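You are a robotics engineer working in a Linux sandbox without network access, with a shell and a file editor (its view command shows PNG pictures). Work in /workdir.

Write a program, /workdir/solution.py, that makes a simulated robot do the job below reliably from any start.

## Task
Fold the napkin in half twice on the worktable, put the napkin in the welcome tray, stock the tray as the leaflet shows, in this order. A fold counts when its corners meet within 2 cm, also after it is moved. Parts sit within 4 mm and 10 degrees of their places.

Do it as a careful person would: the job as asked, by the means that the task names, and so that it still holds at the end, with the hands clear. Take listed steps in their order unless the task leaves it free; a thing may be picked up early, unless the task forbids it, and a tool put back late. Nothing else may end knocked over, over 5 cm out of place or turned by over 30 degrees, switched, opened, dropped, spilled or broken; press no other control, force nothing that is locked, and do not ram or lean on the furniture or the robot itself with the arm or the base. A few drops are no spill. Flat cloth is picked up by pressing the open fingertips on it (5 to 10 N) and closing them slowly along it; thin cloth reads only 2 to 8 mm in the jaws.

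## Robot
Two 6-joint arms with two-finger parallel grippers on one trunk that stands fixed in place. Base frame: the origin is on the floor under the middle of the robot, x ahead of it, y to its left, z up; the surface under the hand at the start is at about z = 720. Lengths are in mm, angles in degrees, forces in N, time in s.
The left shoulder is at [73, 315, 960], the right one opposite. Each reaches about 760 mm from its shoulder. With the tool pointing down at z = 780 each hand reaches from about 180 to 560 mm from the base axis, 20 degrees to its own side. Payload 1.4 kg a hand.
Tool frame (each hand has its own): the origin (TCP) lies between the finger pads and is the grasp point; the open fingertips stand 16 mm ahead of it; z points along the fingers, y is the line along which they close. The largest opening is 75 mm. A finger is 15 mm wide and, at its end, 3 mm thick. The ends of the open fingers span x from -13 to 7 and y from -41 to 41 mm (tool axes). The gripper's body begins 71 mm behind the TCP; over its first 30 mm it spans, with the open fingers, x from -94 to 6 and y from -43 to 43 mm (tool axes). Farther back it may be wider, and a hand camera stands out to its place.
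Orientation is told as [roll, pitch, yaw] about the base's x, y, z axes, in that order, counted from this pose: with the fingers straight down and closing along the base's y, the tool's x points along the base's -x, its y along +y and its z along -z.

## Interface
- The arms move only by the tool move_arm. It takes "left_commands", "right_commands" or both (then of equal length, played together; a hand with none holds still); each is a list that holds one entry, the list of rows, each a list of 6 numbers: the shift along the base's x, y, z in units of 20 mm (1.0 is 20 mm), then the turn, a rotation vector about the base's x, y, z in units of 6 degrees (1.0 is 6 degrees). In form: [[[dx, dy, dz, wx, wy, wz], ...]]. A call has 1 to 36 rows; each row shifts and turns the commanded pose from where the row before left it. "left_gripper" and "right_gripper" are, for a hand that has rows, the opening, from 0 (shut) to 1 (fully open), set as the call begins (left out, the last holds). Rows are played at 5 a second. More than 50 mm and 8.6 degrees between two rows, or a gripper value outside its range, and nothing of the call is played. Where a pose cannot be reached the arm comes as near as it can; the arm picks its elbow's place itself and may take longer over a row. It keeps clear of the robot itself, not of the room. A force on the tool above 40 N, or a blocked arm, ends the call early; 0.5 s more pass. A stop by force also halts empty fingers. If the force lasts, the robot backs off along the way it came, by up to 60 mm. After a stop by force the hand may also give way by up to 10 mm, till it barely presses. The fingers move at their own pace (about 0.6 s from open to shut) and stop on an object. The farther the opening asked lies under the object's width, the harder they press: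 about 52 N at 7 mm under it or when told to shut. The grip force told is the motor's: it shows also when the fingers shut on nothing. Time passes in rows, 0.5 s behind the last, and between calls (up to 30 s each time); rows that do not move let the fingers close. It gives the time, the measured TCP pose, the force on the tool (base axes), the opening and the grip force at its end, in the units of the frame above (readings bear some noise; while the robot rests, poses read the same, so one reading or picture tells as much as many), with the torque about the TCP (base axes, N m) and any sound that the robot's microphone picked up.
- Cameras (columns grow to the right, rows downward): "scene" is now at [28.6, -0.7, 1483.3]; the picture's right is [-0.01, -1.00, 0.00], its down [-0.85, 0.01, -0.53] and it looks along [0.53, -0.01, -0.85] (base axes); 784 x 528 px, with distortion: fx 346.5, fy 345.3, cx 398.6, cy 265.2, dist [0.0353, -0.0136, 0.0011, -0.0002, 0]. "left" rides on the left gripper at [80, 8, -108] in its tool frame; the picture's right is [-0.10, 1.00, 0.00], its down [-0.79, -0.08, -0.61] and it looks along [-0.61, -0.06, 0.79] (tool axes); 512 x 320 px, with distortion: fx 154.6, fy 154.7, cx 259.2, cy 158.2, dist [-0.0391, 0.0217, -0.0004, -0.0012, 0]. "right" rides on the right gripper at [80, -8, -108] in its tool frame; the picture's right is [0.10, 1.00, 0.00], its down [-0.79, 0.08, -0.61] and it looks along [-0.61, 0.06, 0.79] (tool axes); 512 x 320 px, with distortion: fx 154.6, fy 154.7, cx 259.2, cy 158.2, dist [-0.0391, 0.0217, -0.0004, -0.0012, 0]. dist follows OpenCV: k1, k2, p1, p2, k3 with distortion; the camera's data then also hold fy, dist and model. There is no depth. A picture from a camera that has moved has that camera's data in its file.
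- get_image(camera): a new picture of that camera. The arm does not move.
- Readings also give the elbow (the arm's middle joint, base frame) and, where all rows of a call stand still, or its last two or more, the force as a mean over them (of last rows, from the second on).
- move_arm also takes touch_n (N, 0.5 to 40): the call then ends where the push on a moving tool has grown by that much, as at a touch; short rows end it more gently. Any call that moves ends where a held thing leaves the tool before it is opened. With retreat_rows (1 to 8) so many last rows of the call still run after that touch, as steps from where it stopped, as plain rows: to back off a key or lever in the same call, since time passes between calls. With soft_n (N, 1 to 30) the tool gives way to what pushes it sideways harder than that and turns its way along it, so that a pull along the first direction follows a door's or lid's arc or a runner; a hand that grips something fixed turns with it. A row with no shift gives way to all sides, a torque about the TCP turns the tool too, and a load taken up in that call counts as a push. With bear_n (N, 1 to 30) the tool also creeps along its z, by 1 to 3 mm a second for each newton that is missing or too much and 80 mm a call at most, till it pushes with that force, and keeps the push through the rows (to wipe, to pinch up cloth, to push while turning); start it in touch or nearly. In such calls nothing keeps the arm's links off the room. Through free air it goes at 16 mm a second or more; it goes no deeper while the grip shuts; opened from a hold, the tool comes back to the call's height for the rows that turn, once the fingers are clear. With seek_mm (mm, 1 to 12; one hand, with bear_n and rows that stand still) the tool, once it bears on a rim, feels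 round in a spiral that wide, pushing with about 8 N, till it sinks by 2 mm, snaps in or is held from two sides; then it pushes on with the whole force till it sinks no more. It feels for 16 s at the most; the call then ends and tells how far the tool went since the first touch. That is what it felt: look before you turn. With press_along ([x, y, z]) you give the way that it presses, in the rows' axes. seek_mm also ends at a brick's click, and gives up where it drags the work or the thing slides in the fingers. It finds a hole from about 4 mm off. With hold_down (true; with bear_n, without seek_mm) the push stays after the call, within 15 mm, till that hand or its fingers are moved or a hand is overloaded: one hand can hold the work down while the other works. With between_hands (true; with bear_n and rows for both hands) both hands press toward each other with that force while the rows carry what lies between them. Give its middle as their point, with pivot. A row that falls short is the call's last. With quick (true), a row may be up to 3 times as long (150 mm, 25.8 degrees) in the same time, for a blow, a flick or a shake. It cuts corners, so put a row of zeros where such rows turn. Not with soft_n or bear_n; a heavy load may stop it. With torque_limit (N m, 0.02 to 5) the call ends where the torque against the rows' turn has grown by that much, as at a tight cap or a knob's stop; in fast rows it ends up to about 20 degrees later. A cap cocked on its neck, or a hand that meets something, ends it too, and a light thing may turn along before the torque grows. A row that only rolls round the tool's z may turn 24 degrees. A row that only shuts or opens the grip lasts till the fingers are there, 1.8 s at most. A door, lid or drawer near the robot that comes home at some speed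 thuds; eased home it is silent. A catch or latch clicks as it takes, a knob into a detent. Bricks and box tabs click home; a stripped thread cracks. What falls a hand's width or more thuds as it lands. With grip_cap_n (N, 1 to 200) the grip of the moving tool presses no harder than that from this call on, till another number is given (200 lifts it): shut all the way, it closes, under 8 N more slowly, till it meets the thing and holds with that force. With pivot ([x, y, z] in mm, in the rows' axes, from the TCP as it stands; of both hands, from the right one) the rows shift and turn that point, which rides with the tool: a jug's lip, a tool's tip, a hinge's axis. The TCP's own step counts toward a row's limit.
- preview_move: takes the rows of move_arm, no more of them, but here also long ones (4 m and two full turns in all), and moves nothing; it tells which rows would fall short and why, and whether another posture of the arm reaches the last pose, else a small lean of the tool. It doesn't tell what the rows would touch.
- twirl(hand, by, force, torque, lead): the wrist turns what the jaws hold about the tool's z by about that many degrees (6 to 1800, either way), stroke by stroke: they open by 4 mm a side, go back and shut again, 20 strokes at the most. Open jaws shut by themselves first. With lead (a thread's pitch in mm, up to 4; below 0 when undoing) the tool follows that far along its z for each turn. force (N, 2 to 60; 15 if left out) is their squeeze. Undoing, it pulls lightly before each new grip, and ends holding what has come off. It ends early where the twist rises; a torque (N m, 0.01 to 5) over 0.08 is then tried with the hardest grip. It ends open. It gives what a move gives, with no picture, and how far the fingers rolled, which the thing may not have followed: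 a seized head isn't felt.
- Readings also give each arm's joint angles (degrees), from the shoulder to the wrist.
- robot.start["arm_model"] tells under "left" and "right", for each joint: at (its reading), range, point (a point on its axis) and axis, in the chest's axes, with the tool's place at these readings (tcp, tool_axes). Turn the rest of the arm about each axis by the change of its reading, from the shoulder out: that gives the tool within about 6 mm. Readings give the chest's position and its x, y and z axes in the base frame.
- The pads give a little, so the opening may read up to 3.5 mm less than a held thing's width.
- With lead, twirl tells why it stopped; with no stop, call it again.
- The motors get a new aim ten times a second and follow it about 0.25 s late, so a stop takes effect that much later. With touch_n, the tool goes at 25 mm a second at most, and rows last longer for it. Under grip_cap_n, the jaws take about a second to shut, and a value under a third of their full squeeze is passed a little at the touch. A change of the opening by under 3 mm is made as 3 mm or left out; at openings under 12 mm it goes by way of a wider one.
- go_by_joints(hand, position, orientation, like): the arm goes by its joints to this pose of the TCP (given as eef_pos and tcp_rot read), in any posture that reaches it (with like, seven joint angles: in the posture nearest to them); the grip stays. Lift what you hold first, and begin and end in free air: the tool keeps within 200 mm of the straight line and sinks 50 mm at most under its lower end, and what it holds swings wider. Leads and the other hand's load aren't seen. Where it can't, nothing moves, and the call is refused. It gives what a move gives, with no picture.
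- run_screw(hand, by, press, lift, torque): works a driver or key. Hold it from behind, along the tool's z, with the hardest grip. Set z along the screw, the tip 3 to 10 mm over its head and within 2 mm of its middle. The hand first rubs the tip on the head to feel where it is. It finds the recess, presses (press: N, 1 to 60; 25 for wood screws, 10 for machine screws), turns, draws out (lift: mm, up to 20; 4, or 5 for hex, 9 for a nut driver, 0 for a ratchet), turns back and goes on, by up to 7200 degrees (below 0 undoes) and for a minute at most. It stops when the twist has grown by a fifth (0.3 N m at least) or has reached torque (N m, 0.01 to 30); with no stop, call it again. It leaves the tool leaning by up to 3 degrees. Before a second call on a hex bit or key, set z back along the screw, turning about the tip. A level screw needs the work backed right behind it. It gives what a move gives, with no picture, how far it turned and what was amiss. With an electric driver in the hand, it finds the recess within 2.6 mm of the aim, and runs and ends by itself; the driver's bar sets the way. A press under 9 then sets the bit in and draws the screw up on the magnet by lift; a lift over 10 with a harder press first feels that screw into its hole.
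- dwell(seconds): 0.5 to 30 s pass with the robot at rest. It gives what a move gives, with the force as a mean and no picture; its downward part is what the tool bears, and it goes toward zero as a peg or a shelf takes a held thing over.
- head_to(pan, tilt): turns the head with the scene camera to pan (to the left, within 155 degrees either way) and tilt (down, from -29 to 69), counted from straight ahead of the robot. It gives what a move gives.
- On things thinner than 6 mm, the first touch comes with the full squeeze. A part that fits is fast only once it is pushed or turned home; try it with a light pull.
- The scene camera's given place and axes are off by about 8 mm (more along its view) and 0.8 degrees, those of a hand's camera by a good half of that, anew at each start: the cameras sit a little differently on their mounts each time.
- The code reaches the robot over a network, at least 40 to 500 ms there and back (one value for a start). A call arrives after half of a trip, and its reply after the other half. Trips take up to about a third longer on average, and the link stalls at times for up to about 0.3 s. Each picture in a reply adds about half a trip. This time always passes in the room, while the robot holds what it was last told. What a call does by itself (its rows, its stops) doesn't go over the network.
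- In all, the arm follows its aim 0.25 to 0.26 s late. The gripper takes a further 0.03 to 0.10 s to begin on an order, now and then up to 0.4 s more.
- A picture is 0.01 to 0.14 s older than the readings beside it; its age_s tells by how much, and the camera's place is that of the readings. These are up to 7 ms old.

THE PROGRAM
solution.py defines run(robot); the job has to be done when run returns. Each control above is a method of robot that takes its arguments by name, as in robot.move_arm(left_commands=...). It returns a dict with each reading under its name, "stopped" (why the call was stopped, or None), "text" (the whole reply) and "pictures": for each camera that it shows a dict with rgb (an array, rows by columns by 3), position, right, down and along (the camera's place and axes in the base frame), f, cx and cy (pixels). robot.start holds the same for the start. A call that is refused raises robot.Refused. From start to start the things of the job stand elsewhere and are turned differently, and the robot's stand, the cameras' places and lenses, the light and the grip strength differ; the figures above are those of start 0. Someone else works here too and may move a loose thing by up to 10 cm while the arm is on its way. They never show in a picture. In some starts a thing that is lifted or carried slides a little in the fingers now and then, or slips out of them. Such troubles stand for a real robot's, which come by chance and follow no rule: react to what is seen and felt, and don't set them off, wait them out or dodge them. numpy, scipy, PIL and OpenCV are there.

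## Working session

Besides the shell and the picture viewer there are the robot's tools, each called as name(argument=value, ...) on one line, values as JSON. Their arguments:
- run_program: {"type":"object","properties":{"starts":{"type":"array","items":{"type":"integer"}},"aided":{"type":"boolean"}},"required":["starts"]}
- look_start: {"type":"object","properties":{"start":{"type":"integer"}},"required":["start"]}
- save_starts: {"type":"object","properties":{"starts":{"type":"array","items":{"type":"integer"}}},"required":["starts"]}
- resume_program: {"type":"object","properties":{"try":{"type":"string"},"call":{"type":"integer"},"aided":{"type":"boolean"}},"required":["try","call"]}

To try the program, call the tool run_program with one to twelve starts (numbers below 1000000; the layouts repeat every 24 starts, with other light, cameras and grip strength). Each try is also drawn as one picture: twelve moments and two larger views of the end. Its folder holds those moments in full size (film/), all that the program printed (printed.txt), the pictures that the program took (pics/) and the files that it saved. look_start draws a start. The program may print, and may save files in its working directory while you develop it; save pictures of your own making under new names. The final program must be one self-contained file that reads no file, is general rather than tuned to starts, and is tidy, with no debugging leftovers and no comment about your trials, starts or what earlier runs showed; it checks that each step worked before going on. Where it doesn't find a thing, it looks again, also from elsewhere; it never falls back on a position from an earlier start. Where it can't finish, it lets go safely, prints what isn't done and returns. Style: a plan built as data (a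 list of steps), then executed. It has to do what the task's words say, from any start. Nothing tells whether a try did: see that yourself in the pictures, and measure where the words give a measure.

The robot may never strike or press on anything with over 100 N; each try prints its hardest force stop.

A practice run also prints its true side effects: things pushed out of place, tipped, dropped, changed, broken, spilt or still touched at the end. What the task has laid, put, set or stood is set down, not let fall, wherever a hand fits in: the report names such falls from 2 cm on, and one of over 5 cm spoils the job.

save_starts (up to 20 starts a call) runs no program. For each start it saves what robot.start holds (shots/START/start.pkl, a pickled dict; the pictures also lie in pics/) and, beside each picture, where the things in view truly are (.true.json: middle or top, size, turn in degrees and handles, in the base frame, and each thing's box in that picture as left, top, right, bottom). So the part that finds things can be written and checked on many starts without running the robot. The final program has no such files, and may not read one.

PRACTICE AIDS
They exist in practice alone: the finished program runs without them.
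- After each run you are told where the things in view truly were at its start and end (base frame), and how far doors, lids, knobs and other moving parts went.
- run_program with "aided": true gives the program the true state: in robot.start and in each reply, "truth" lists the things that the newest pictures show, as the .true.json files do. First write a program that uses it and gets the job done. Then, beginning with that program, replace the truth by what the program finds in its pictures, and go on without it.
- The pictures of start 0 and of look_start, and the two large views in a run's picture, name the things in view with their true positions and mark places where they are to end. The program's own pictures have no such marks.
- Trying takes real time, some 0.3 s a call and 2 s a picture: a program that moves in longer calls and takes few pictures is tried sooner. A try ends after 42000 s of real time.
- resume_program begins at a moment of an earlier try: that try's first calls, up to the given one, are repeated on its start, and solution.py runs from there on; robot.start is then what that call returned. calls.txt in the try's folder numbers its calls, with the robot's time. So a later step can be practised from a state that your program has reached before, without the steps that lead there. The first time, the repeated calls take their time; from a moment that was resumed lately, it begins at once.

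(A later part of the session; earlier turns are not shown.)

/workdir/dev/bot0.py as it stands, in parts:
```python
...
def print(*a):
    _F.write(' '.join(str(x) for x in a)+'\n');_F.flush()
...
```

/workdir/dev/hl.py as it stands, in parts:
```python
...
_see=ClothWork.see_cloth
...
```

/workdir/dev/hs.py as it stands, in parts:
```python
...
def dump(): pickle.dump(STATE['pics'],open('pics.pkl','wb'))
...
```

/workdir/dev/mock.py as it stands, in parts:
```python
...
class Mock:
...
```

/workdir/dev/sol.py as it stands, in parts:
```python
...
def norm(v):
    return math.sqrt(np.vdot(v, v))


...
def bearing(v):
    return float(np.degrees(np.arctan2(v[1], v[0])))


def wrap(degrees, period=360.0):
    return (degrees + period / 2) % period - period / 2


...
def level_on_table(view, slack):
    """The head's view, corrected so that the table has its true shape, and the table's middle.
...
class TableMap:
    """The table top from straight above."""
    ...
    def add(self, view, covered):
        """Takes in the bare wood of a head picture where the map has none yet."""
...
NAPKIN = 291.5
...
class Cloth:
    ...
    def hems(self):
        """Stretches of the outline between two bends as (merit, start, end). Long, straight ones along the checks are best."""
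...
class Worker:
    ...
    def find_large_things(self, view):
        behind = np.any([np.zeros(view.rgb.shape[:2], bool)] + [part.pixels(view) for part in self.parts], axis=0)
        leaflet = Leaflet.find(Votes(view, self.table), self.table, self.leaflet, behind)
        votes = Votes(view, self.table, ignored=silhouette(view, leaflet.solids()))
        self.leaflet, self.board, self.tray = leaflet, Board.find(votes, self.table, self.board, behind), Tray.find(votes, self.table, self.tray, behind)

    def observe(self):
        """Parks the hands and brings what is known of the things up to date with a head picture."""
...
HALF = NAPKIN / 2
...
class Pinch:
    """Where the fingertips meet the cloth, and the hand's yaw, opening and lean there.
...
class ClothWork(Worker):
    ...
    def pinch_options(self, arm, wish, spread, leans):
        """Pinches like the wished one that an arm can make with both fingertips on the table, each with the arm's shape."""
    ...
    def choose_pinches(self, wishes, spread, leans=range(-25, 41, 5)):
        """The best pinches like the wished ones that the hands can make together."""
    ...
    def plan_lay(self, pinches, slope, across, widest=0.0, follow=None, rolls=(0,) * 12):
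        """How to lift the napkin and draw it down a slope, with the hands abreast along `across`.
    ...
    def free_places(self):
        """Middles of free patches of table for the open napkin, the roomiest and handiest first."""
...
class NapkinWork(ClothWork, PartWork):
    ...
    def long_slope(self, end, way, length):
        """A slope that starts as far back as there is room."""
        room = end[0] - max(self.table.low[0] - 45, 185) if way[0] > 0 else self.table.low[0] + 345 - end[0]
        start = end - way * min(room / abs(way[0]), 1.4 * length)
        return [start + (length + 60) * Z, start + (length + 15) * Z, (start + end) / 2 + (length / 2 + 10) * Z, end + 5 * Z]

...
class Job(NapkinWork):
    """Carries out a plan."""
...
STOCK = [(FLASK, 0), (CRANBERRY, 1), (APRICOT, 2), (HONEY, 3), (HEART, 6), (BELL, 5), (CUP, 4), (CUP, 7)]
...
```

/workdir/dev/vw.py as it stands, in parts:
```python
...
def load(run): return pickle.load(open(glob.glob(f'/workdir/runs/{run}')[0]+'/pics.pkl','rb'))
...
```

```bash
cd /workdir/dev; cat hs.py; cat t127.py; cat t124.py; cat nl.sh; cat mn.py; cat mock.py
```

```text
"""dev harness: logging wrappers round the built module"""
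import sys,pickle,time,os,traceback
sys.path.insert(0,'/workdir/dev')
import sol
from sol import *
np.set_printoptions(precision=1,suppress=True,linewidth=200)
_F=None; STATE=dict(n=0,t=0,truth=None,t0=time.time(),pics=[])
def log(*a):
    global _F
    if _F is None: _F=open('log.txt','w')
    _F.write(f"[{STATE['n']} {STATE['t']:.0f}s {time.time()-STATE['t0']:.0f}r] "+' '.join(str(x) for x in a)+'\n');_F.flush()
_call=Body.call
def call(self,control,**k):
    r=_call(self,control,**k); STATE['n']+=1; self.last=r if 'left_eef_pos' in r else getattr(self,'last',None); STATE['t']=r.get('time_s',STATE['t'])
    if r.get('truth') is not None: STATE['truth']=r['truth']
    if control!='preview_move':
      for l in r['text'].split('\n'):
        if any(w in l for w in('reach','sound','touch','left the','slip','heard')): log('   !',l[:160])
    if r['stopped']: log('   stopped',r['stopped'])
    return r
Body.call=call
def truth(name):
    T=[t for t in STATE['truth'] or [] if t['name']==name and 'centre' in t]
    return T[0] if T else None
def ypl(R):
    a=Rotation.from_matrix(R@DOWN.T).as_euler('xyz',degrees=True); return np.array([a[2],-a[1],a[0]])
def keep(view,tag,**k):
    STATE['pics'].append(dict(n=STATE['n'],view=view,tag=tag,truth=STATE['truth'],**k))
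_look=Body.look
def look(self,arm,*a,**k):
    v=_look(self,arm,*a,**k); fit,w,g,sp=self.last_fit
    log(f'  look {arm.name} fit {fit:.2f} innov',w.p-g.p,np.degrees(turn_of(w.R@g.R.T)),'resid',w.p-v.p,'at',arm.pose[0],ypl(arm.pose[1]),'mount',arm.mount,f'{arm.tip_match:.2f}')
    keep(v,arm.name,pose=arm.pose,read=arm.read,opening=arm.opening,fit=fit,raw=w)
    return v
Body.look=look
def dump(): pickle.dump(STATE['pics'],open('pics.pkl','wb'))
def guarded(f):
    def run(robot):
        if 'arm_model' not in robot.start:
            pass
        try: f(robot)
        except Exception: log(traceback.format_exc()); print('EXC',traceback.format_exc()[-300:])
        finally: dump()
    return run

def setup(robot):
    """aided dev start: park, level, map in the true frame"""
    b=Body(robot)
    b.play({a:a.along_joints(a.joints(park(a))) for a in b.arms}); b.call('head_to',pan=0,tilt=58)
    head,mid=level_on_table(b.picture('scene'))
    off=flat(mid-[t for t in STATE['truth'] if t['name']=='worktable'][0]['top'][:2]); log('map off',off)
    head=head.moved(-off); M=TableMap(mid-off[:2])
    t=truth('welcome tray'); d=(M.points-t['centre'])@turn(np.radians(t['yaw'])*Z)
    cov=(abs(d[...,0])<140)&(abs(d[...,1])<200); M.add(head,cov)
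    return b,head,M,cov
def park(a): return np.array([150,a.side*555,1000.]),tool(a.side*70,10)
def startno(): return int(os.getcwd().split('start')[-1])

def tsolids():
    if STATE.get('sid') is not STATE['all']: STATE['sid']=STATE['all']; STATE['sol']=_tsolids()
    return STATE['sol']
def _tsolids():
    out=[]
    for t in STATE['all']:
        if 'centre' in t and 'size' in t and t['name']!='napkin':
            R=turn(np.radians(t['yaw'])*Z); h=np.array(t['size'])/2; c=np.array(t['centre'])
            if t.get('tilt',0)>45: h=np.array([h[2],h[2],h[0]]) if 'flask' not in t['name'] else np.array([45,45,20])
            if t['name']=='welcome tray': out+=Tray(c,t['yaw']).solids(); continue
            if 'leaflet' in t['name']: out.append(Solid(c+[50,0,0],R,h-[0,50,0])); continue
            out.append(Solid(c,R,h))
    return out
def aided(cls,robot):
    class W(cls):
        def things(s): return tsolids()
    globals()['W']=W; W.__qualname__='W'; W.__module__='hs'
    w=W(robot); w.park(); w.body.call('head_to',pan=0,tilt=58)
    head,mid=level_on_table(w.body.picture('scene')); STATE['all']=STATE['truth']
    off=flat(mid-[t for t in STATE['truth'] if t['name']=='worktable'][0]['top'][:2]); log('map off',off)
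    w.head=head.moved(-off); w.table=M=TableMap(mid-off[:2])
    t=truth('welcome tray'); d=(M.points-t['centre'])@turn(np.radians(t['yaw'])*Z)
    w.covered=(abs(d[...,0])<122)&(abs(d[...,1])<186); M.add(w.head,w.covered)
    w.N=N=np.array(truth('napkin')['centre'])
    for d,z,yaw in [((-90,135),900,25),((-40,135),890,-10),((-100,125),800,-20)]:
        w.travel({a:w.leaned(a,at_height(N+[d[0],a.side*d[1],0],z),tool(-a.side*yaw)) for a in w.arms})
        for a in w.arms: w.look(a)
    return w
def save(w,name):
    r=w.body.robot; w.body.robot=w.body.last=None; pickle.dump((w.__dict__,STATE['all']),open(name+'.pkl','wb')); w.body.robot=r; log('SAVED',name,'after call',STATE['n'])
def resumed(cls,robot,path):
    class W(cls):
        def things(s): return tsolids()
    w=W.__new__(W); w.__dict__,STATE['all']=pickle.load(open(path,'rb')); w.body.robot=robot; return w
def nap(tag=''):
    t=truth('napkin')
    if t: log('NAP',tag,t['top_z'],t['lies_open'],np.array(t['own_corners']).astype(int).tolist())
    return t
if hasattr(sol,'Worker'):
    _ov=Worker.overview
    def ov(s):
        v=_ov(s); keep(v,'scene'); nap(); return v
    Worker.overview=ov
    _gr=Body.grip
    def gr(s,o,*a,**k):
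        r=_gr(s,o,*a,**k); log('  grip',*[f'{x.name} {x.opening} {x.squeeze}N nib {nib_of(x.pose)} {ypl(x.pose[1])} F {x.force}' for x in o]); return r
    Body.grip=gr
def variant():
    L=open('/workdir/dev/variants.txt').read().strip().split('\n'); open('/workdir/dev/variants.txt','w').write('\n'.join(L[1:])); log('VARIANT',L[0]); return eval(L[0])
def OC(): return np.array(truth('napkin')['own_corners'],float)
def gaps():
    oc=OC(); return [round(norm(oc[i]-oc[j])) for i,j in ((0,1),(2,3),(1,2),(3,0),(0,2),(1,3))]
def hooks(w):
    def hook(tag,pinches=None):
        if tag=='plan':
            STATE['pics'][-1]['poses']=[p.pose for p in pinches.values()]; log('PLAN',[(p.point.round(),round(p.yaw),p.lean) for p in pinches.values()]); return
        log('  ',tag,*[f'{a.name[0]} open {a.opening} nib {nib_of(a.pose)}' for a in w.arms])
        if tag in('hang','over','down'): w.overview(); STATE['pics'][-1]['tag']=tag
        if tag in ('hang',):
            for a in w.arms:
                if a.opening<74 or nib_of(a.pose)[2]<740: keep(w.body.picture(a.name),'h'+tag)
    sol.HOOK=hook
def see(w,tag):
    c=w.see_cloth(); STATE['pics'][-1]['cloth']=c; log('SEE',tag,'area',round(c.area/NAPKIN**2,2),'sides',c.sides().round(),'true',truth('napkin')['lies_open'],gaps(),OC()[:,2]-720); return c
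def ccw():
    oc=OC(); oc[:,2]=720; return oc[np.argsort([bearing(p-oc.mean(0)) for p in oc])]

def ttray():
    t=[t for t in STATE['all'] if t['name']=='welcome tray' and 'centre' in t][0]; return Tray(np.array(t['centre']),t['yaw'])
def old_resumed(cls,robot,path,start):
    w=resumed(cls,robot,path); s=pickle.load(open(f'/workdir/shots/{start}/start.pkl','rb'))
    for a in w.arms:
        a.chain=Chain(s['arm_model'][a.name],np.array(s['chest position'])); a.weights=None
    w.body.call('dwell',seconds=.5); return w
from vw import *
import collections
D=[]
for r in sorted(glob.glob('/workdir/runs/0[678][074]_*')):
    if r[14:17] not in('060','067','074','084'): continue
    try: P=pickle.load(open(r+'/pics.pkl','rb'))
    except Exception: continue
    S=[p for p in P if p.get('cloth') is not None and 'grips' in p and tr(p,'napkin')]
    offs=[p['cloth'].middle-tr(p,'napkin')['centre'] for p in S if tr(p,'napkin')['lies_open']>.85 or .46<tr(p,'napkin')['lies_open']<.52 and p.get('layers')==2]
    off=flat(np.median(offs,0)) if offs else None
    seen=set()
    for a,b in zip(S,S[1:]+[None]):
        t=tr(a,'napkin'); key=str(t['own_corners'])
        pin=a.get('pinches')
        if not pin or any(getattr(q,'exact',0) for q in pin) or pin[0].opening not in(50,34,36) or key in seen: continue
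        seen.add(key); T=[x for x in a['truth'] if x['name']=='worktable']
        if not T: continue
        o=off if off is not None else np.array([-3,0,0.])
        D.append(dict(run=r[14:17]+r[-3:],n=a['n'],near=T[0]['top'][0]-400,cloth=a['cloth'],oc=np.array(t['own_corners'],float)+o,open=t['lies_open'],pin=pin,grips=a['grips'],view=a['view'],layers=a.get('layers'),after=b and tr(b,'napkin')['lies_open'],truth=a['truth'],parts=a.get('parts'),tray=a.get('tray')))
pickle.dump(D,open('states.pkl','wb')); print(len(D))
from vw import *
ims=[]
for a in sys.argv[1:]:
    r,k=a.split(':'); i,j=map(int,k.split('-'))
    S=[p for p in load(r) if p.get('seen') and p.get('pinches')][i:j]
    for p in S:
        c=p['cloth'].middle; im=top(p,c,210,1.7,723,f"{r[-3:]} {p['n']} {p['cloth'].area/NAPKIN**2:.2f}")
        f=lambda k:(int((c[1]+210-k[1])/1.7),int((c[0]+210-k[0])/1.7))
        for q in p.get('pinches',[]):
            y=heading(q.yaw+90)*q.opening/2; cv2.line(im,f(q.point-y),f(q.point+y),(0,160,0),2)
        for g in p['grips']: cv2.circle(im,f(g),5,(0,0,0),1)
        ims.append(im)
sheet(ims,6)
#!/bin/bash
# compact napkin log
for r in "$@"; do echo == $r; grep -E "CLOTH|DID|TROUBLE|NAPKIN DONE|stopped|PICK|FAIL|Traceback" /workdir/runs/$r/log.txt | python3 -c "
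import sys,re
last=None; out=[]
for l in sys.stdin:
    n=l.split()[0][1:]
    if 'CLOTH' in l:
        m=re.search(r'area (\S+) sides \[(.*?)\] blunt \[(.*?)\] (gaps \[.*?\])?',l)
        if not m: out.append(l.strip()[:60]); continue
        if m[4]==last and last: continue
        last=m[4]; a=float(m[1]); f=lambda s:','.join(s.replace('.',' ').split())
        out.append(f'{n}:{m[1][1:]}'+(f'({f(m[2])}|{f(m[3])})' if a>0.87 else '')); keep=f'({f(m[2])}|{f(m[3])})'
    elif 'DID' in l:
        w=l.split(); g=re.search(r'gaps \[(.*?)\] xy (\d+)',l); g=g and g[1].split(', ')
        out.append(f'{w[4].upper()}={w[5][0]}'+(keep+' g'+','.join(map(str,sorted(map(int,g))[:2] if w[4] in('fold_once','swivel') else [max(map(int,g))])) if w[4]!='spread' and g else '')+'\n   ')
    elif 'TROUBLE' in l: out.append('T:'+l.split('TROUBLE ')[1].split('[')[0][:44].strip())
    elif 'stopped' in l: out.append(n+':STOP'+(re.search(r'\d+ N',l) or [l[20:70]])[0])
    elif 'PICK' in l: out.append('pick:'+l.split()[5])
    else: out.append(l.strip()[:100]+'\n')
print(' '.join(out))
"; done
"""mock run of the napkin steps on the stored head pictures"""
from mp import *
def rect(end,way,long,wide):
    n=np.cross(Z,way); k=np.array([end-long*way-wide/2*n,end-wide/2*n,end+wide/2*n,end-long*way+wide/2*n,end-long*way-wide/2*n]); k[:,2]=720
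    m=np.r_[0,np.cumsum(np.linalg.norm(np.diff(k,axis=0),axis=1))]; o=resampled(k,m,np.arange(0,m[-1],2))
    s,t=np.meshgrid(np.arange(-long,0,2.),np.arange(-wide/2,wide/2,2.)); s,t=s.ravel(),t.ravel(); P=at_height(end,720)+s[:,None]*way+t[:,None]*n
    return Cloth(o,np.full(len(o),np.exp(4j*np.radians(bearing(way)))),None,P,np.sin(2*np.pi*(s+long/2)/CHECK)+np.sin(2*np.pi*t/CHECK))
def one(n):
    t0=time.time()
    class J(Job):
        def lay(s,lay):
            m.held=1.5; m.cur=None; super().lay(lay); end=lay.slope[-1]; way=unit(flat(end-lay.slope[-2])); ex=next(iter(lay.pinches.values())).exact; s.note.append(f'lay{len(lay.pinches)}{"e"*ex}@{end[:2]}')
            if not ex: s.cloth=rect(end+8*way,way,285,289) if len(lay.pinches)==2 else rect(end,way,230,200)
            else: s.cloth=rect(end+5*way,way,143,288 if s.layers==1 else 143)
        def presses(s,stops): s.stops=stops; return super().presses(stops)
        def swivel(s):
            super().swivel(); p,y=s.stops[-1]; way=heading(y); way*=np.sign(way@(s.grips[0]-p)); s.cloth=rect(p+71*way,way,143,288); s.note.append(f'sw@{p[:2]} {y:.0f}')
        def put_in_tray(s):
            m.held=5; super().put_in_tray(); way=unit(flat(s.grips[0]-s.tray.bed)); s.cloth=rect(s.tray.bed+71*way,way,143,143); s.note.append('tray')
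    w,m=made(n,J)
    def hook(tag,*a):
        if tag=='trouble':
            w.note.append('!'+str(a[0]))
            if len(w.note)>14: raise KeyboardInterrupt
        if tag=='did' and not a[1]: w.note.append('NO '+a[0].text)
    sol.HOOK=hook
    try: w.carry_out([replace(st,work=getattr(J,st.work.__name__)) for st in PLAN[1:7]]) 
    except (Trouble,KeyboardInterrupt) as e: w.note.append('FAIL '+str(e))
    except Exception: w.note.append(traceback.format_exc()[-500:])
    return f'{n}: cpu {time.time()-t0:.0f} '+' | '.join(w.note)+' '+m.report()
if __name__=='__main__':
    with Pool(2) as P:
        for r in P.imap(one,[int(a) for a in sys.argv[1:]] or sorted(H)): print(r[:700],flush=True)
"""offline kinematic stand-in for the robot"""
import sys,json,pickle; sys.path.insert(0,'/workdir/dev')
import sol
from sol import *
import hs
import traceback
NAMES=['finger']*2*len(FINGER)+['body']*9+['neck','m1','m2','wrist','rod','rod','cam']+['fore']*7+['mot']*2
class Mock:
    class Refused(Exception): pass
    def __init__(s,n):
        s.start=pickle.load(open(f'/workdir/shots/{n%24}/start.pkl','rb')); s.arms={k:Arm(k,s.start) for k in('left','right')}
        s.cmd={k:a.read for k,a in s.arms.items()}; s.qc={k:a.q.copy() for k,a in s.arms.items()}; s.open={k:75. for k in s.arms}
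        s.t=0; s.solids=lambda:[]; s.held=1.5; s.reset()
    def reset(s): s.gap=s.room=1e3; s.j3=1e3; s.short=0
    def reply(s,text=''):
        r=dict(stopped=None,text=text,time_s=s.t)
        for k,a in s.arms.items():
            p,R=a.chain.pose(a.q); y=hs.ypl(R); q=np.zeros(7); q[JOINTS]=np.degrees(a.q)
            r.update({k+'_eef_pos':p,k+'_tcp_rot':[y[2],-y[1],y[0]],k+'_joint angles':q,k+'_opening':s.open[k],k+'_finger_force':20,k+'_contact_force':[0,0,0]})
        return r
    def head_to(s,**k): return s.reply()
    def dwell(s,**k): return s.reply()
    def move_arm(s,**k):
        if 'bear_n' in k:
            for h in s.arms:
                if h+'_commands' in k: k[h+'_commands'][0][0]=[0,0,-.25,0,0,0]
        c0=dict(s.cmd); text=''; n=max(len(k.get(a+'_commands',[[]])[0]) for a in s.arms); assert 1<=n<=36; s.t+=n/5+.8
        for h in s.arms:
            if h+'_gripper' in k: s.open[h]=k[h+'_gripper']*75 or s.held
        for i in range(n):
            for h,a in s.arms.items():
                if h+'_commands' not in k: continue
                r=np.array(k[h+'_commands'][0][i]); assert norm(r[:3])<=(7.5 if k.get("quick") else 2.5) and norm(r[3:])<=8.6/6,r
                c=s.cmd[h]=s.cmd[h][0]+20*r[:3],turn(np.radians(6*r[3:]))@s.cmd[h][1]; q=a.chain.solve(c,0)
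                if q is None: text='out of reach'; s.short+=1; s.short==1 and print('SHORT',h,i,n,np.degrees(s.qc[h]).round(),c[0].round(),hs.ypl(c[1]).round(),'belief err',s.w and [(x.chain.pose(x.q+x.lag)[0]-c0[h][0]).round() for x in s.w.arms if x.name==h],[f.name for f in traceback.extract_stack() if 'sol.py' in f.filename][-6:-2]); s.cmd[h]=a.chain.pose(s.qc[h]); continue
                s.qc[h]=q; a.q=np.clip(a.q,q-SLACK,q+SLACK); s.j3=min(s.j3,np.degrees(q[2]))
            S=[a.shape(a.q,s.open[h]) for h,a in s.arms.items()]; g=gap_between(*S); s.near(S)
            if g<s.gap: s.gap=g; a,b=S; D=np.linalg.norm(a[0][:,None]-b[0][None],axis=-1)-a[1][:,None]-b[1][None]; i_,j_=np.unravel_index(D.argmin(),D.shape); s.gapwhy=[NAMES[i_],NAMES[j_],a[0][i_].round()]+[f'{f.name}:{f.lineno}' for f in traceback.extract_stack()][-8:-4]
        return s.reply(text)
    def near(s,S):
        for (c,r),h in zip(S,s.arms):
            for j,x in enumerate(s.solids()):
                d=x.distance(c+max(0,718-c[:,2].min())*Z)-r
                if d.min()<s.room:
                    s.room=d.min(); s.why=f"({h} {NAMES[d.argmin()]} vs {j}@{x.centre.round()} nib {nib_of(s.arms[h].chain.pose(s.arms[h].q)).round()} in {[f.name for f in traceback.extract_stack() if 'sol.py' in f.filename][-7:-3]})"
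    def report(s):
        r=f'gap {s.gap:.0f} {s.gapwhy if s.gap<32 else ""} room {s.room:.0f} {s.why if s.room<4 else ""} j3 {s.j3:.0f} short {s.short} t {s.t:.0f}'; s.reset(); return r
def true_things(n):
    T=json.load(open(f'/workdir/shots/{n%24}/pics/000_scene.true.json')); return T if isinstance(T,list) else T['things']
def worker(cls,n,all_=None):
    hs.log=lambda *a:None
    m=Mock(n); hs.STATE['all']=T=all_ or true_things(n)
    class W(cls):
        def things(s): return hs.tsolids()
        def look(s,arm): pass
    w=W(m); w.table=TableMap(np.array([t for t in T if t['name']=='worktable'][0]['top'][:2])); m.solids=w.solids; m.w=w
    w.covered=np.zeros_like(w.table.known); return w,m
```

```bash
cd /workdir/dev; cat vw.py; cat mp.py | head -60; cat t126.py; cat t128.py; ls /workdir/runs | tail -14
```

```text
import sys,pickle,glob; sys.path.insert(0,'/workdir/dev')
from sol import *
def load(run): return pickle.load(open(glob.glob(f'/workdir/runs/{run}')[0]+'/pics.pkl','rb'))
def tr(p,name):
    T=[t for t in p['truth'] or [] if t['name']==name and 'centre' in t]; return T[0] if T else None
def top(p,c,half=200,res=1.0,z=722,label='',mark=True):
    s=np.arange(half,-half,-res); x,y=np.meshgrid(c[0]+s,c[1]+s,indexing='ij'); v=p['view']
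    P=np.stack([x,y,np.full(x.shape,z)],-1); uv=v.project(P)
    im=cv2.remap(v.rgb,uv[...,0].astype('f4'),uv[...,1].astype('f4'),cv2.INTER_CUBIC)
    t=tr(p,'napkin')
    if t and mark:
        for i,k in enumerate(t['own_corners']):
            k=v.p+(np.array(k)-v.p)*(z-v.p[2])/(k[2]-v.p[2]); q=(int((c[1]+half-k[1])/res),int((c[0]+half-k[0])/res))
            cv2.circle(im,q,3,(0,0,255),-1); cv2.putText(im,str(i),(q[0]+5,q[1]),0,.5,(0,0,255),1)
    cv2.putText(im,label,(3,14),0,.5,(0,90,0),2); return im
def sheet(ims,cols,out='/workdir/dev/a.png'):
    h=max(i.shape[0] for i in ims);w=max(i.shape[1] for i in ims); W=np.zeros((h*((len(ims)+cols-1)//cols),w*cols,3),np.uint8)
    for k,i in enumerate(ims): W[k//cols*h:k//cols*h+i.shape[0],k%cols*w:k%cols*w+i.shape[1]]=i
    cv2.imwrite(out,W[...,::-1])
"""mock run of the parts job on the stored head pictures"""
import sys,time; from mock import *; from pv import layout,tl,KN
from multiprocessing import Pool
np.set_printoptions(precision=0,suppress=True)
STEPS=[(FLASK,0),(CRANBERRY,1),(APRICOT,2),(HONEY,3),(HEART,6),(BELL,5),(CUP,4),(CUP,7)]
H={}
for h in pickle.load(open('heads.pkl','rb')): H.setdefault(h['n']%24,h)
Hold.seen=lambda s,*a:s
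def made(n,cls=PartWork):
    hs.log=lambda *a:None; m=Mock(n); h=H[n]
    class W(cls):
        def look(s,arm): pass
        def glance(s,arm): pass
        def sight(s,arm,part): pass
        def overview(s): return h['view']
        def rack_in(s,arm,view,rack,part,shifts=0): return rack
        def in_pocket(s,*a): return None,True
        def off_border(s,*a): return 0.
        def see_hold(s,*a): pass
        def make(s,part,planner):
            def pl():
                t=time.time(); mv=planner(); s.note.append(f'{part.kind.name[:5]}{"~"*int(part.lying)}:'+(f'{mv.arm.name[0]}{hs.ypl(mv.pick.pose[1])[1]:.0f}>{"P" if mv.goal.pocket is not None else "S" if mv.goal.pose[1][2,2]>.7 else "L"} c{mv.cost:.0f}' if mv else 'NONE')+(f' {time.time()-t:.0f}s' if time.time()-t>2 else ''))
                if mv: m.held=mv.hold.width; m.cur=part
                return mv
            return cls.make(s,part,pl)
    w=W(m); w.note=[]; w.wanted=[k for k,_ in STEPS]; w.head=h['view']; w.table=TableMap(h['mid']); w.table.add(w.head,w.table.known); w.find_large_things(w.head); w.table.known&=~w.covered(w.head.p)
    w.observe(); w.observe=w.park; m.w=w; m.cur=None; m.solids=lambda:w.solids(m.cur) if not m.fresh() else []
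    m.fresh=lambda:False; return w,m
def one(n):
    t0=time.time(); w,m=made(n); w.cloth=None; t1=time.time(); lev=[]
    def hook(tag,*a):
        if tag=='trouble': w.note.append('!'+str(a[0]))
        if tag=='level': lev.append(int(a[0]))
        if tag=='set': pass
    sol.HOOK=hook
    try:
        for k,p in STEPS: w.stock(k,p)
    except Trouble as e: w.note.append('FAIL '+str(e))
    except Exception: w.note.append(traceback.format_exc()[-400:])
    return f'{n}: cpu {t1-t0:.0f}+{time.time()-t1:.0f} fits {w.tray.fit:.2f} {w.board.fit:.2f} {w.leaflet.fit:.2f} '+' | '.join(dict.fromkeys(w.note))+f' lev {max(lev or [0])} '+m.report()
if __name__=='__main__':
    with Pool(2) as P:
        for r in P.imap(one,[int(a) for a in sys.argv[1:]] or sorted(H)): print(r[:900],flush=True)
from vw import *
import collections
rows=[]
for r in sorted(glob.glob('/workdir/runs/0[678][074]_*')):
    if r[14:17] not in('060','067','074','084'): continue
    try: P=pickle.load(open(r+'/pics.pkl','rb'))
    except Exception as e: print(r[-12:],type(e).__name__); continue
    S=[p for p in P if p.get('cloth') is not None and 'grips' in p and tr(p,'napkin')]
    for a,b in zip(S,S[1:]):
        pin=a.get('pinches')
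        if not pin or len(pin)!=2 or any(getattr(q,'exact',0) or q.opening!=50 for q in pin) or len(b['grips'])!=2: continue
        if norm(np.array(b['grips'])-np.array(a['grips'] if len(a['grips'])==2 else 0))<1e-6: continue
        ta,tb=tr(a,'napkin'),tr(b,'napkin'); T=[t for t in a['truth'] if t['name']=='worktable']
        if not T: continue
        near=T[0]['top'][0]-400
        off=b['cloth'].middle-tb['centre']; off[2]=0; off=np.clip(off,-12,12)*(tb['lies_open']>.8)
        A,B=np.array(ta['own_corners'],float)+off,np.array(tb['own_corners'],float)+off
        d=[np.linalg.norm((A-q.point)[:,:2],axis=1) for q in pin]; i,j=d[0].argmin(),d[1].argmin()
        adj=(i-j)%2==1 and max(d[0][i],d[1][j])<50
        g=np.mean(b['grips'],0); away=g[0]>b['cloth'].middle[0]
        k,l=(2*i-j)%4,(2*j-i)%4
        spin=wrap(bearing(pin[0].point-pin[1].point)-90)
        rows.append((r[14:17]+r[-3:],b['n'],near,away,adj,ta['lies_open'],tb['lies_open'],norm(A[i]-A[j]),norm(B[k]-B[l]),norm(B[i]-B[j]),norm(B[i]-B[k]),norm(B[j]-B[l]),spin,d[0][i],d[1][j]))
pickle.dump(rows,open('lays.pkl','wb'))
G=collections.defaultdict(list)
for x in rows:
    if x[4]: G[(('away' if x[3] else 'toward'),x[2] if x[3] else 0,'hem>275' if x[7]>275 else 'hem>240' if x[7]>240 else 'hem short')].append(x)
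    else: G[('notadj',0,'away' if x[3] else 'toward')].append(x)
for k,v in sorted(G.items()):
    o=np.array([x[6] for x in v]); t=np.array([x[8] for x in v])
    print(k,len(v),'before %.2f'%np.mean([x[5] for x in v]),'after',np.percentile(o,[10,25,50,75,90]).round(2),'>=.92: %.2f'%(o>=.92).mean(),'trail>280: %.2f'%(t>280).mean())
from vw import *
import collections
D=pickle.load(open('states.pkl','rb')); C=collections.Counter()
for d in D:
    c,oc=d['cloth'],d['oc']; B=c.bends()
    which=lambda p:(lambda x:x.argmin() if x.min()<32 else None)(np.linalg.norm((oc-p)[:,:2],axis=1))
    def good(a,b):
        i,j=which(a.point),which(b.point)
        if i is None or j is None or (i-j)%2==0: return False
        stacked=any(norm((oc[k]-oc[m])[:2])<30 for k in(i,j) for m in range(4) if m!=k)
        return norm(oc[i]-oc[j])>240 and not stacked
    exist=any(good(a,b) for a,b in itertools.combinations(B,2))
    H=c.hems(); rank=next((k for k,(m,a,b) in enumerate(H) if good(a,b)),None)
    pin=d['pin']; took=False
    if len(pin)==2:
        x=[np.linalg.norm((oc-q.point)[:,:2],axis=1) for q in pin]; took=(x[0].argmin()-x[1].argmin())%2==1 and max(x[0].min(),x[1].min())<50
    band='<.3' if d['open']<.3 else '<.5' if d['open']<.5 else '<.7' if d['open']<.7 else '>.7'
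    C[band,'n']+=1; C[band,'exist']+=exist; C[band,'rank0']+=rank==0; C[band,'took']+=took; C[band,'rank0 not took']+=rank==0 and not took; C[band,'1hand']+=len(pin)==1
    d['merit']=(H[0][0] if H else -99,rank==0)
for b in('<.3','<.5','<.7','>.7'): print(b,{k[1]:int(v) for k,v in C.items() if k[0]==b})
M=np.array([d['merit'] for d in D if .3<d['open']<.7])
for lo,hi in itertools.pairwise([-999,100,150,200,250,300,999]): s=(M[:,0]>lo)&(M[:,0]<=hi); print(lo,hi,s.sum(),M[s,1].mean().round(2))
083_start857
083_start862
084_start864
084_start870
084_start875
084_start877
084_start878
084_start883
084_start884
084_start891
084_start892
084_start896
084_start898
084_start905
```

```bash
cd /workdir/dev; sed -n 300,312p src/m_napkin.py; python t124.py 084_start875:0-18 084_start884:0-18
```

```text
        """How much more the napkin's shape may be off once it has been handled very often."""
        return max(self.handlings - 20, 0) / 10

    def long_slope(self, end, way, length):
        """A slope that starts as far back as there is room."""
        room = end[0] - max(self.table.low[0] - 45, 185) if way[0] > 0 else self.table.low[0] + 345 - end[0]
        start = end - way * min(room / abs(way[0]), 1.4 * length)
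        return [start + (length + 60) * Z, start + (length + 15) * Z, (start + end) / 2 + (length / 2 + 10) * Z, end + 5 * Z]

    def was_held(self, bend):
        return any(norm(flat(bend.point - grip)) < 80 for grip in self.grips)

    def two_hand_spreads(self, cloth, best_spin):
```

View /workdir/dev/a.png

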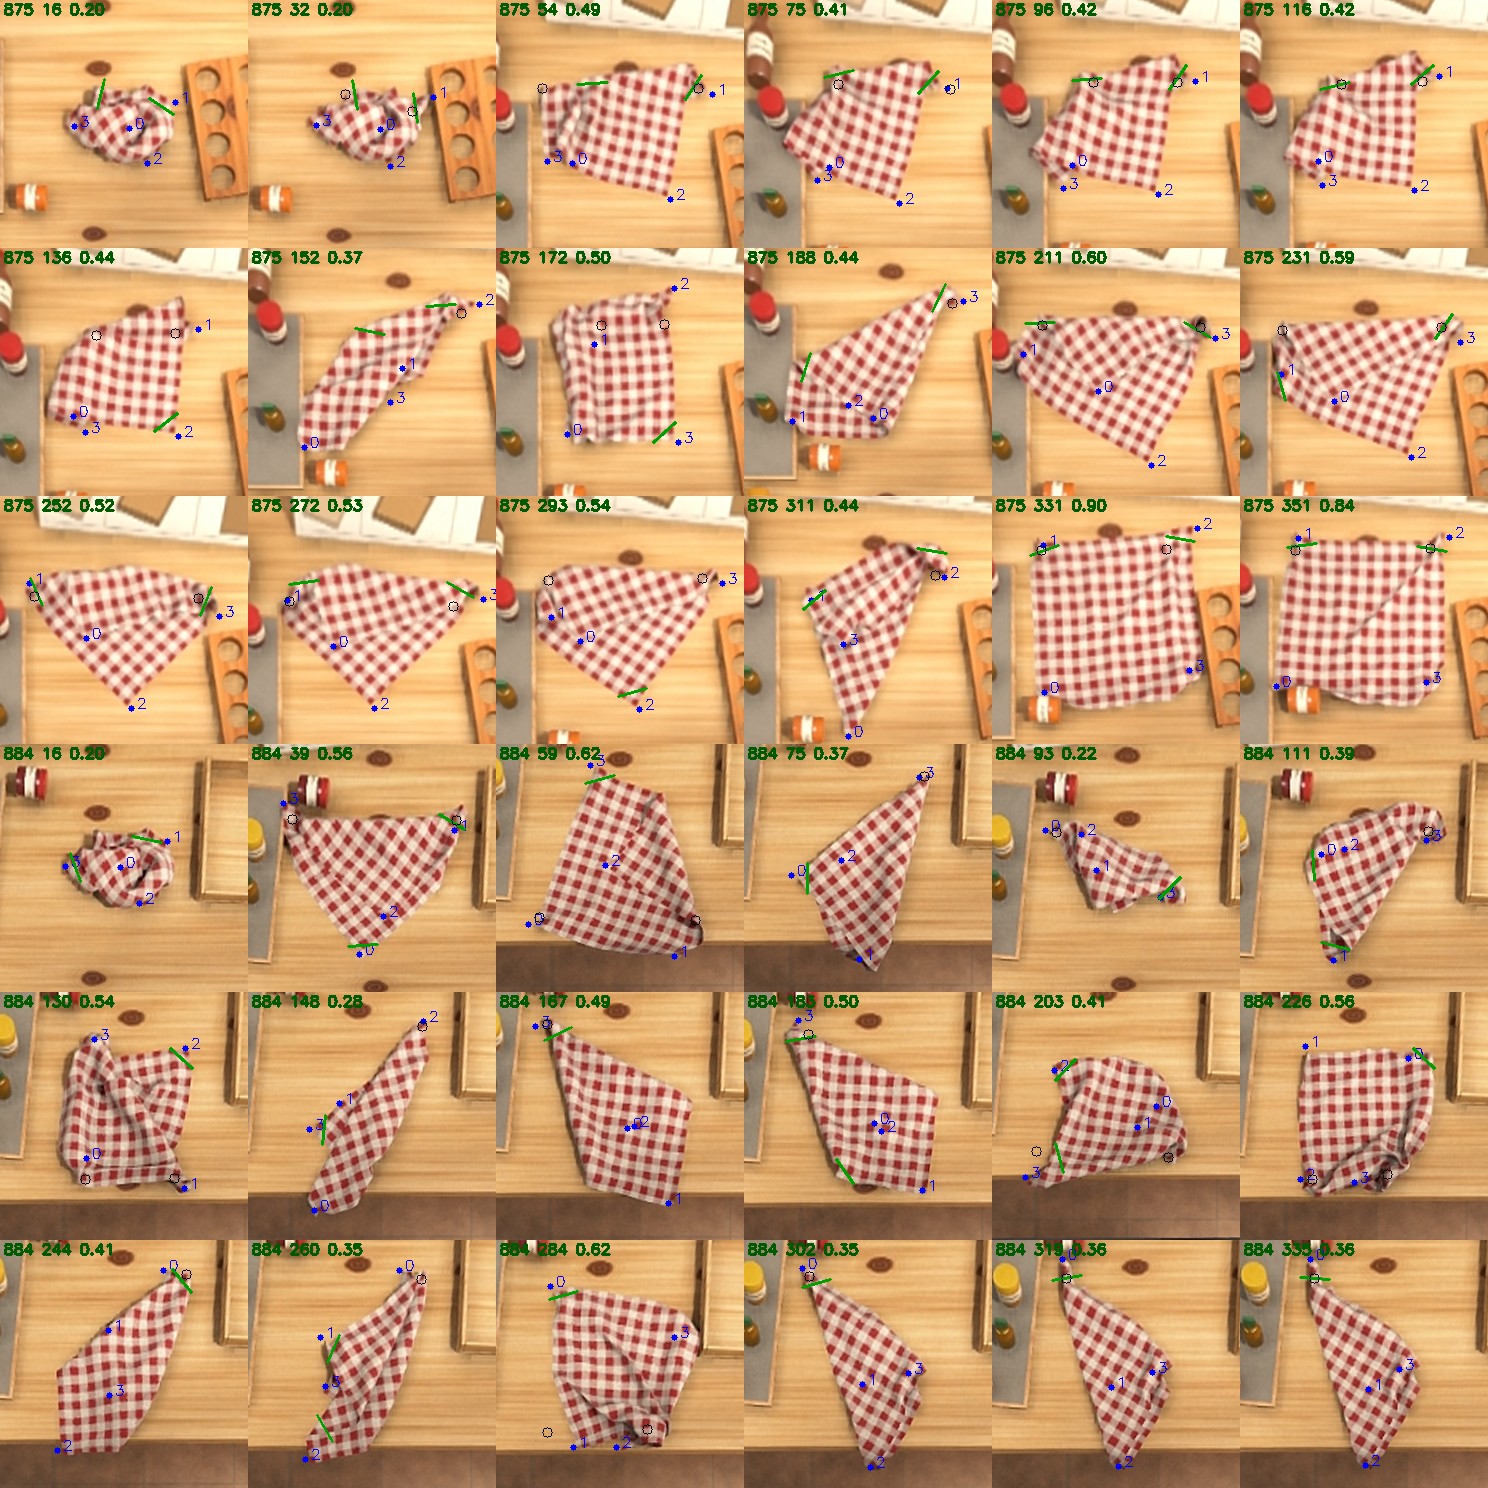

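```bash
cd /workdir/dev; cat > rp.py <<'E'
"""replay of stored spread states on the mock"""
from mock import *
import time
from multiprocessing import Pool
np.set_printoptions(precision=0,suppress=True,linewidth=200)
hs.log=lambda *a:None
D=pickle.load(open('states.pkl','rb')); BASE={}
def base(run):
    import os
    f=f'cache/{run}.pkl'
    if not os.path.exists(f):
        d=[x for x in D if x['run']==run][0]; w=Job(Mock(int(run[3:]))); w.wanted=[k for k,_ in STOCK]
        T=[x for x in d['truth'] if x['name']=='worktable'][0]
        w.head=d['view']; _,mid=level_on_table(d['view']); w.table=TableMap(mid); w.table.add(w.head,w.table.known); w.find_large_things(w.head)
        w.park=lambda:None; w.overview=lambda:d['view']; w.observe()
        pickle.dump((mid,w.tray,w.board,w.leaflet,w.loose),open(f,'wb'))
    return pickle.load(open(f,'rb'))
import hl
def state(d,cls=None):
    run=d['run']
    if run not in BASE: BASE[run]=base(run)
    mid,tray,board,leaflet,loose=BASE[run]; m=Mock(int(run[3:])); w=(cls or Job)(m); m.w=w
    w.table=TableMap(mid); w.tray,w.board,w.leaflet,w.loose=tray,board,leaflet,(d['parts'] if d['parts'] and run>'080' else loose)
    w.cloth=d['cloth']; w.grips=d['grips']; w.layers=d['layers'] or 1; w.head=d['view']
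    w.observe=lambda:None; hl._see(w); return w
def which(d,p,lim=32):
    x=np.linalg.norm((d['oc']-p)[:,:2],axis=1); return x.argmin() if x.min()<lim else None
def good(d,a,b):
    oc=d['oc']; i,j=which(d,a.point),which(d,b.point)
    if i is None or j is None or (i-j)%2==0: return False
    return norm(oc[i]-oc[j])>240
E
mkdir -p cache; cat > t129.py <<'E'
from rp import *
def one(k):
    d=D[k]
    try: w=state(d)
    except Exception as e: return f"{d['run']} {e!r}"
    H=[h for h in d['cloth'].hems()[:6] if good(d,h[1],h[2])][:1]; out=f"{d['run']} {d['n']} {d['open']:.2f}"
    for m,a,b in H:
        out+=f' m{m:.0f} {a.point[:2]}{b.point[:2]} th {wrap(bearing(b.point-a.point)-90):.0f}:'
        for bends,nm in (((b,a),'A'),((a,b),'T')):
            wishes={arm:Pinch(*x.hold) for arm,x in zip(w.arms,bends)}; n=[len(w.pinch_options(arm,x,80,range(-25,41,5))) for arm,x in wishes.items()]
            P=w.choose_pinches(wishes,80); out+=f' {nm} {n}'
            if P:
                for side in(1,-1):
                    out+=' '+'at'[side<0]+''.join('01'[bool(w.plan_lay(P,w.long_slope(p+side*(HALF-8)*X,side*X,NAPKIN-14),Y,NAPKIN-8))] for p in w.free_places()[:3])
            else: out+=f' side{sum(arm.side*x.point[1] for arm,x in wishes.items()):.0f}'
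    return out if H else None
if __name__=='__main__':
    K=[k for k,d in enumerate(D) if d['run'] in sys.argv[1:]]
    for r in sys.argv[1:]: base(r)
    with Pool(2) as P:
        for r in P.imap(one,K):
            if r: print(r,flush=True)
E
time python t129.py 084875 084884 084877 2>&1 | tail -50
```

```text
Traceback (most recent call last):
  File "/workdir/dev/t129.py", line 19, in <module>
    for r in sys.argv[1:]: base(r)
                           ~~~~^^^
  File "/workdir/dev/rp.py", line 14, in base
    w.head=d['view']; _,mid=level_on_table(d['view']); w.table=TableMap(mid); w.table.add(w.head,w.table.known); w.find_large_things(w.head)
                            ~~~~~~~~~~~~~~^^^^^^^^^^^
TypeError: level_on_table() missing 1 required positional argument: 'slack'
real	0m1.243s
user	0m0.604s
sys	0m0.802s
```

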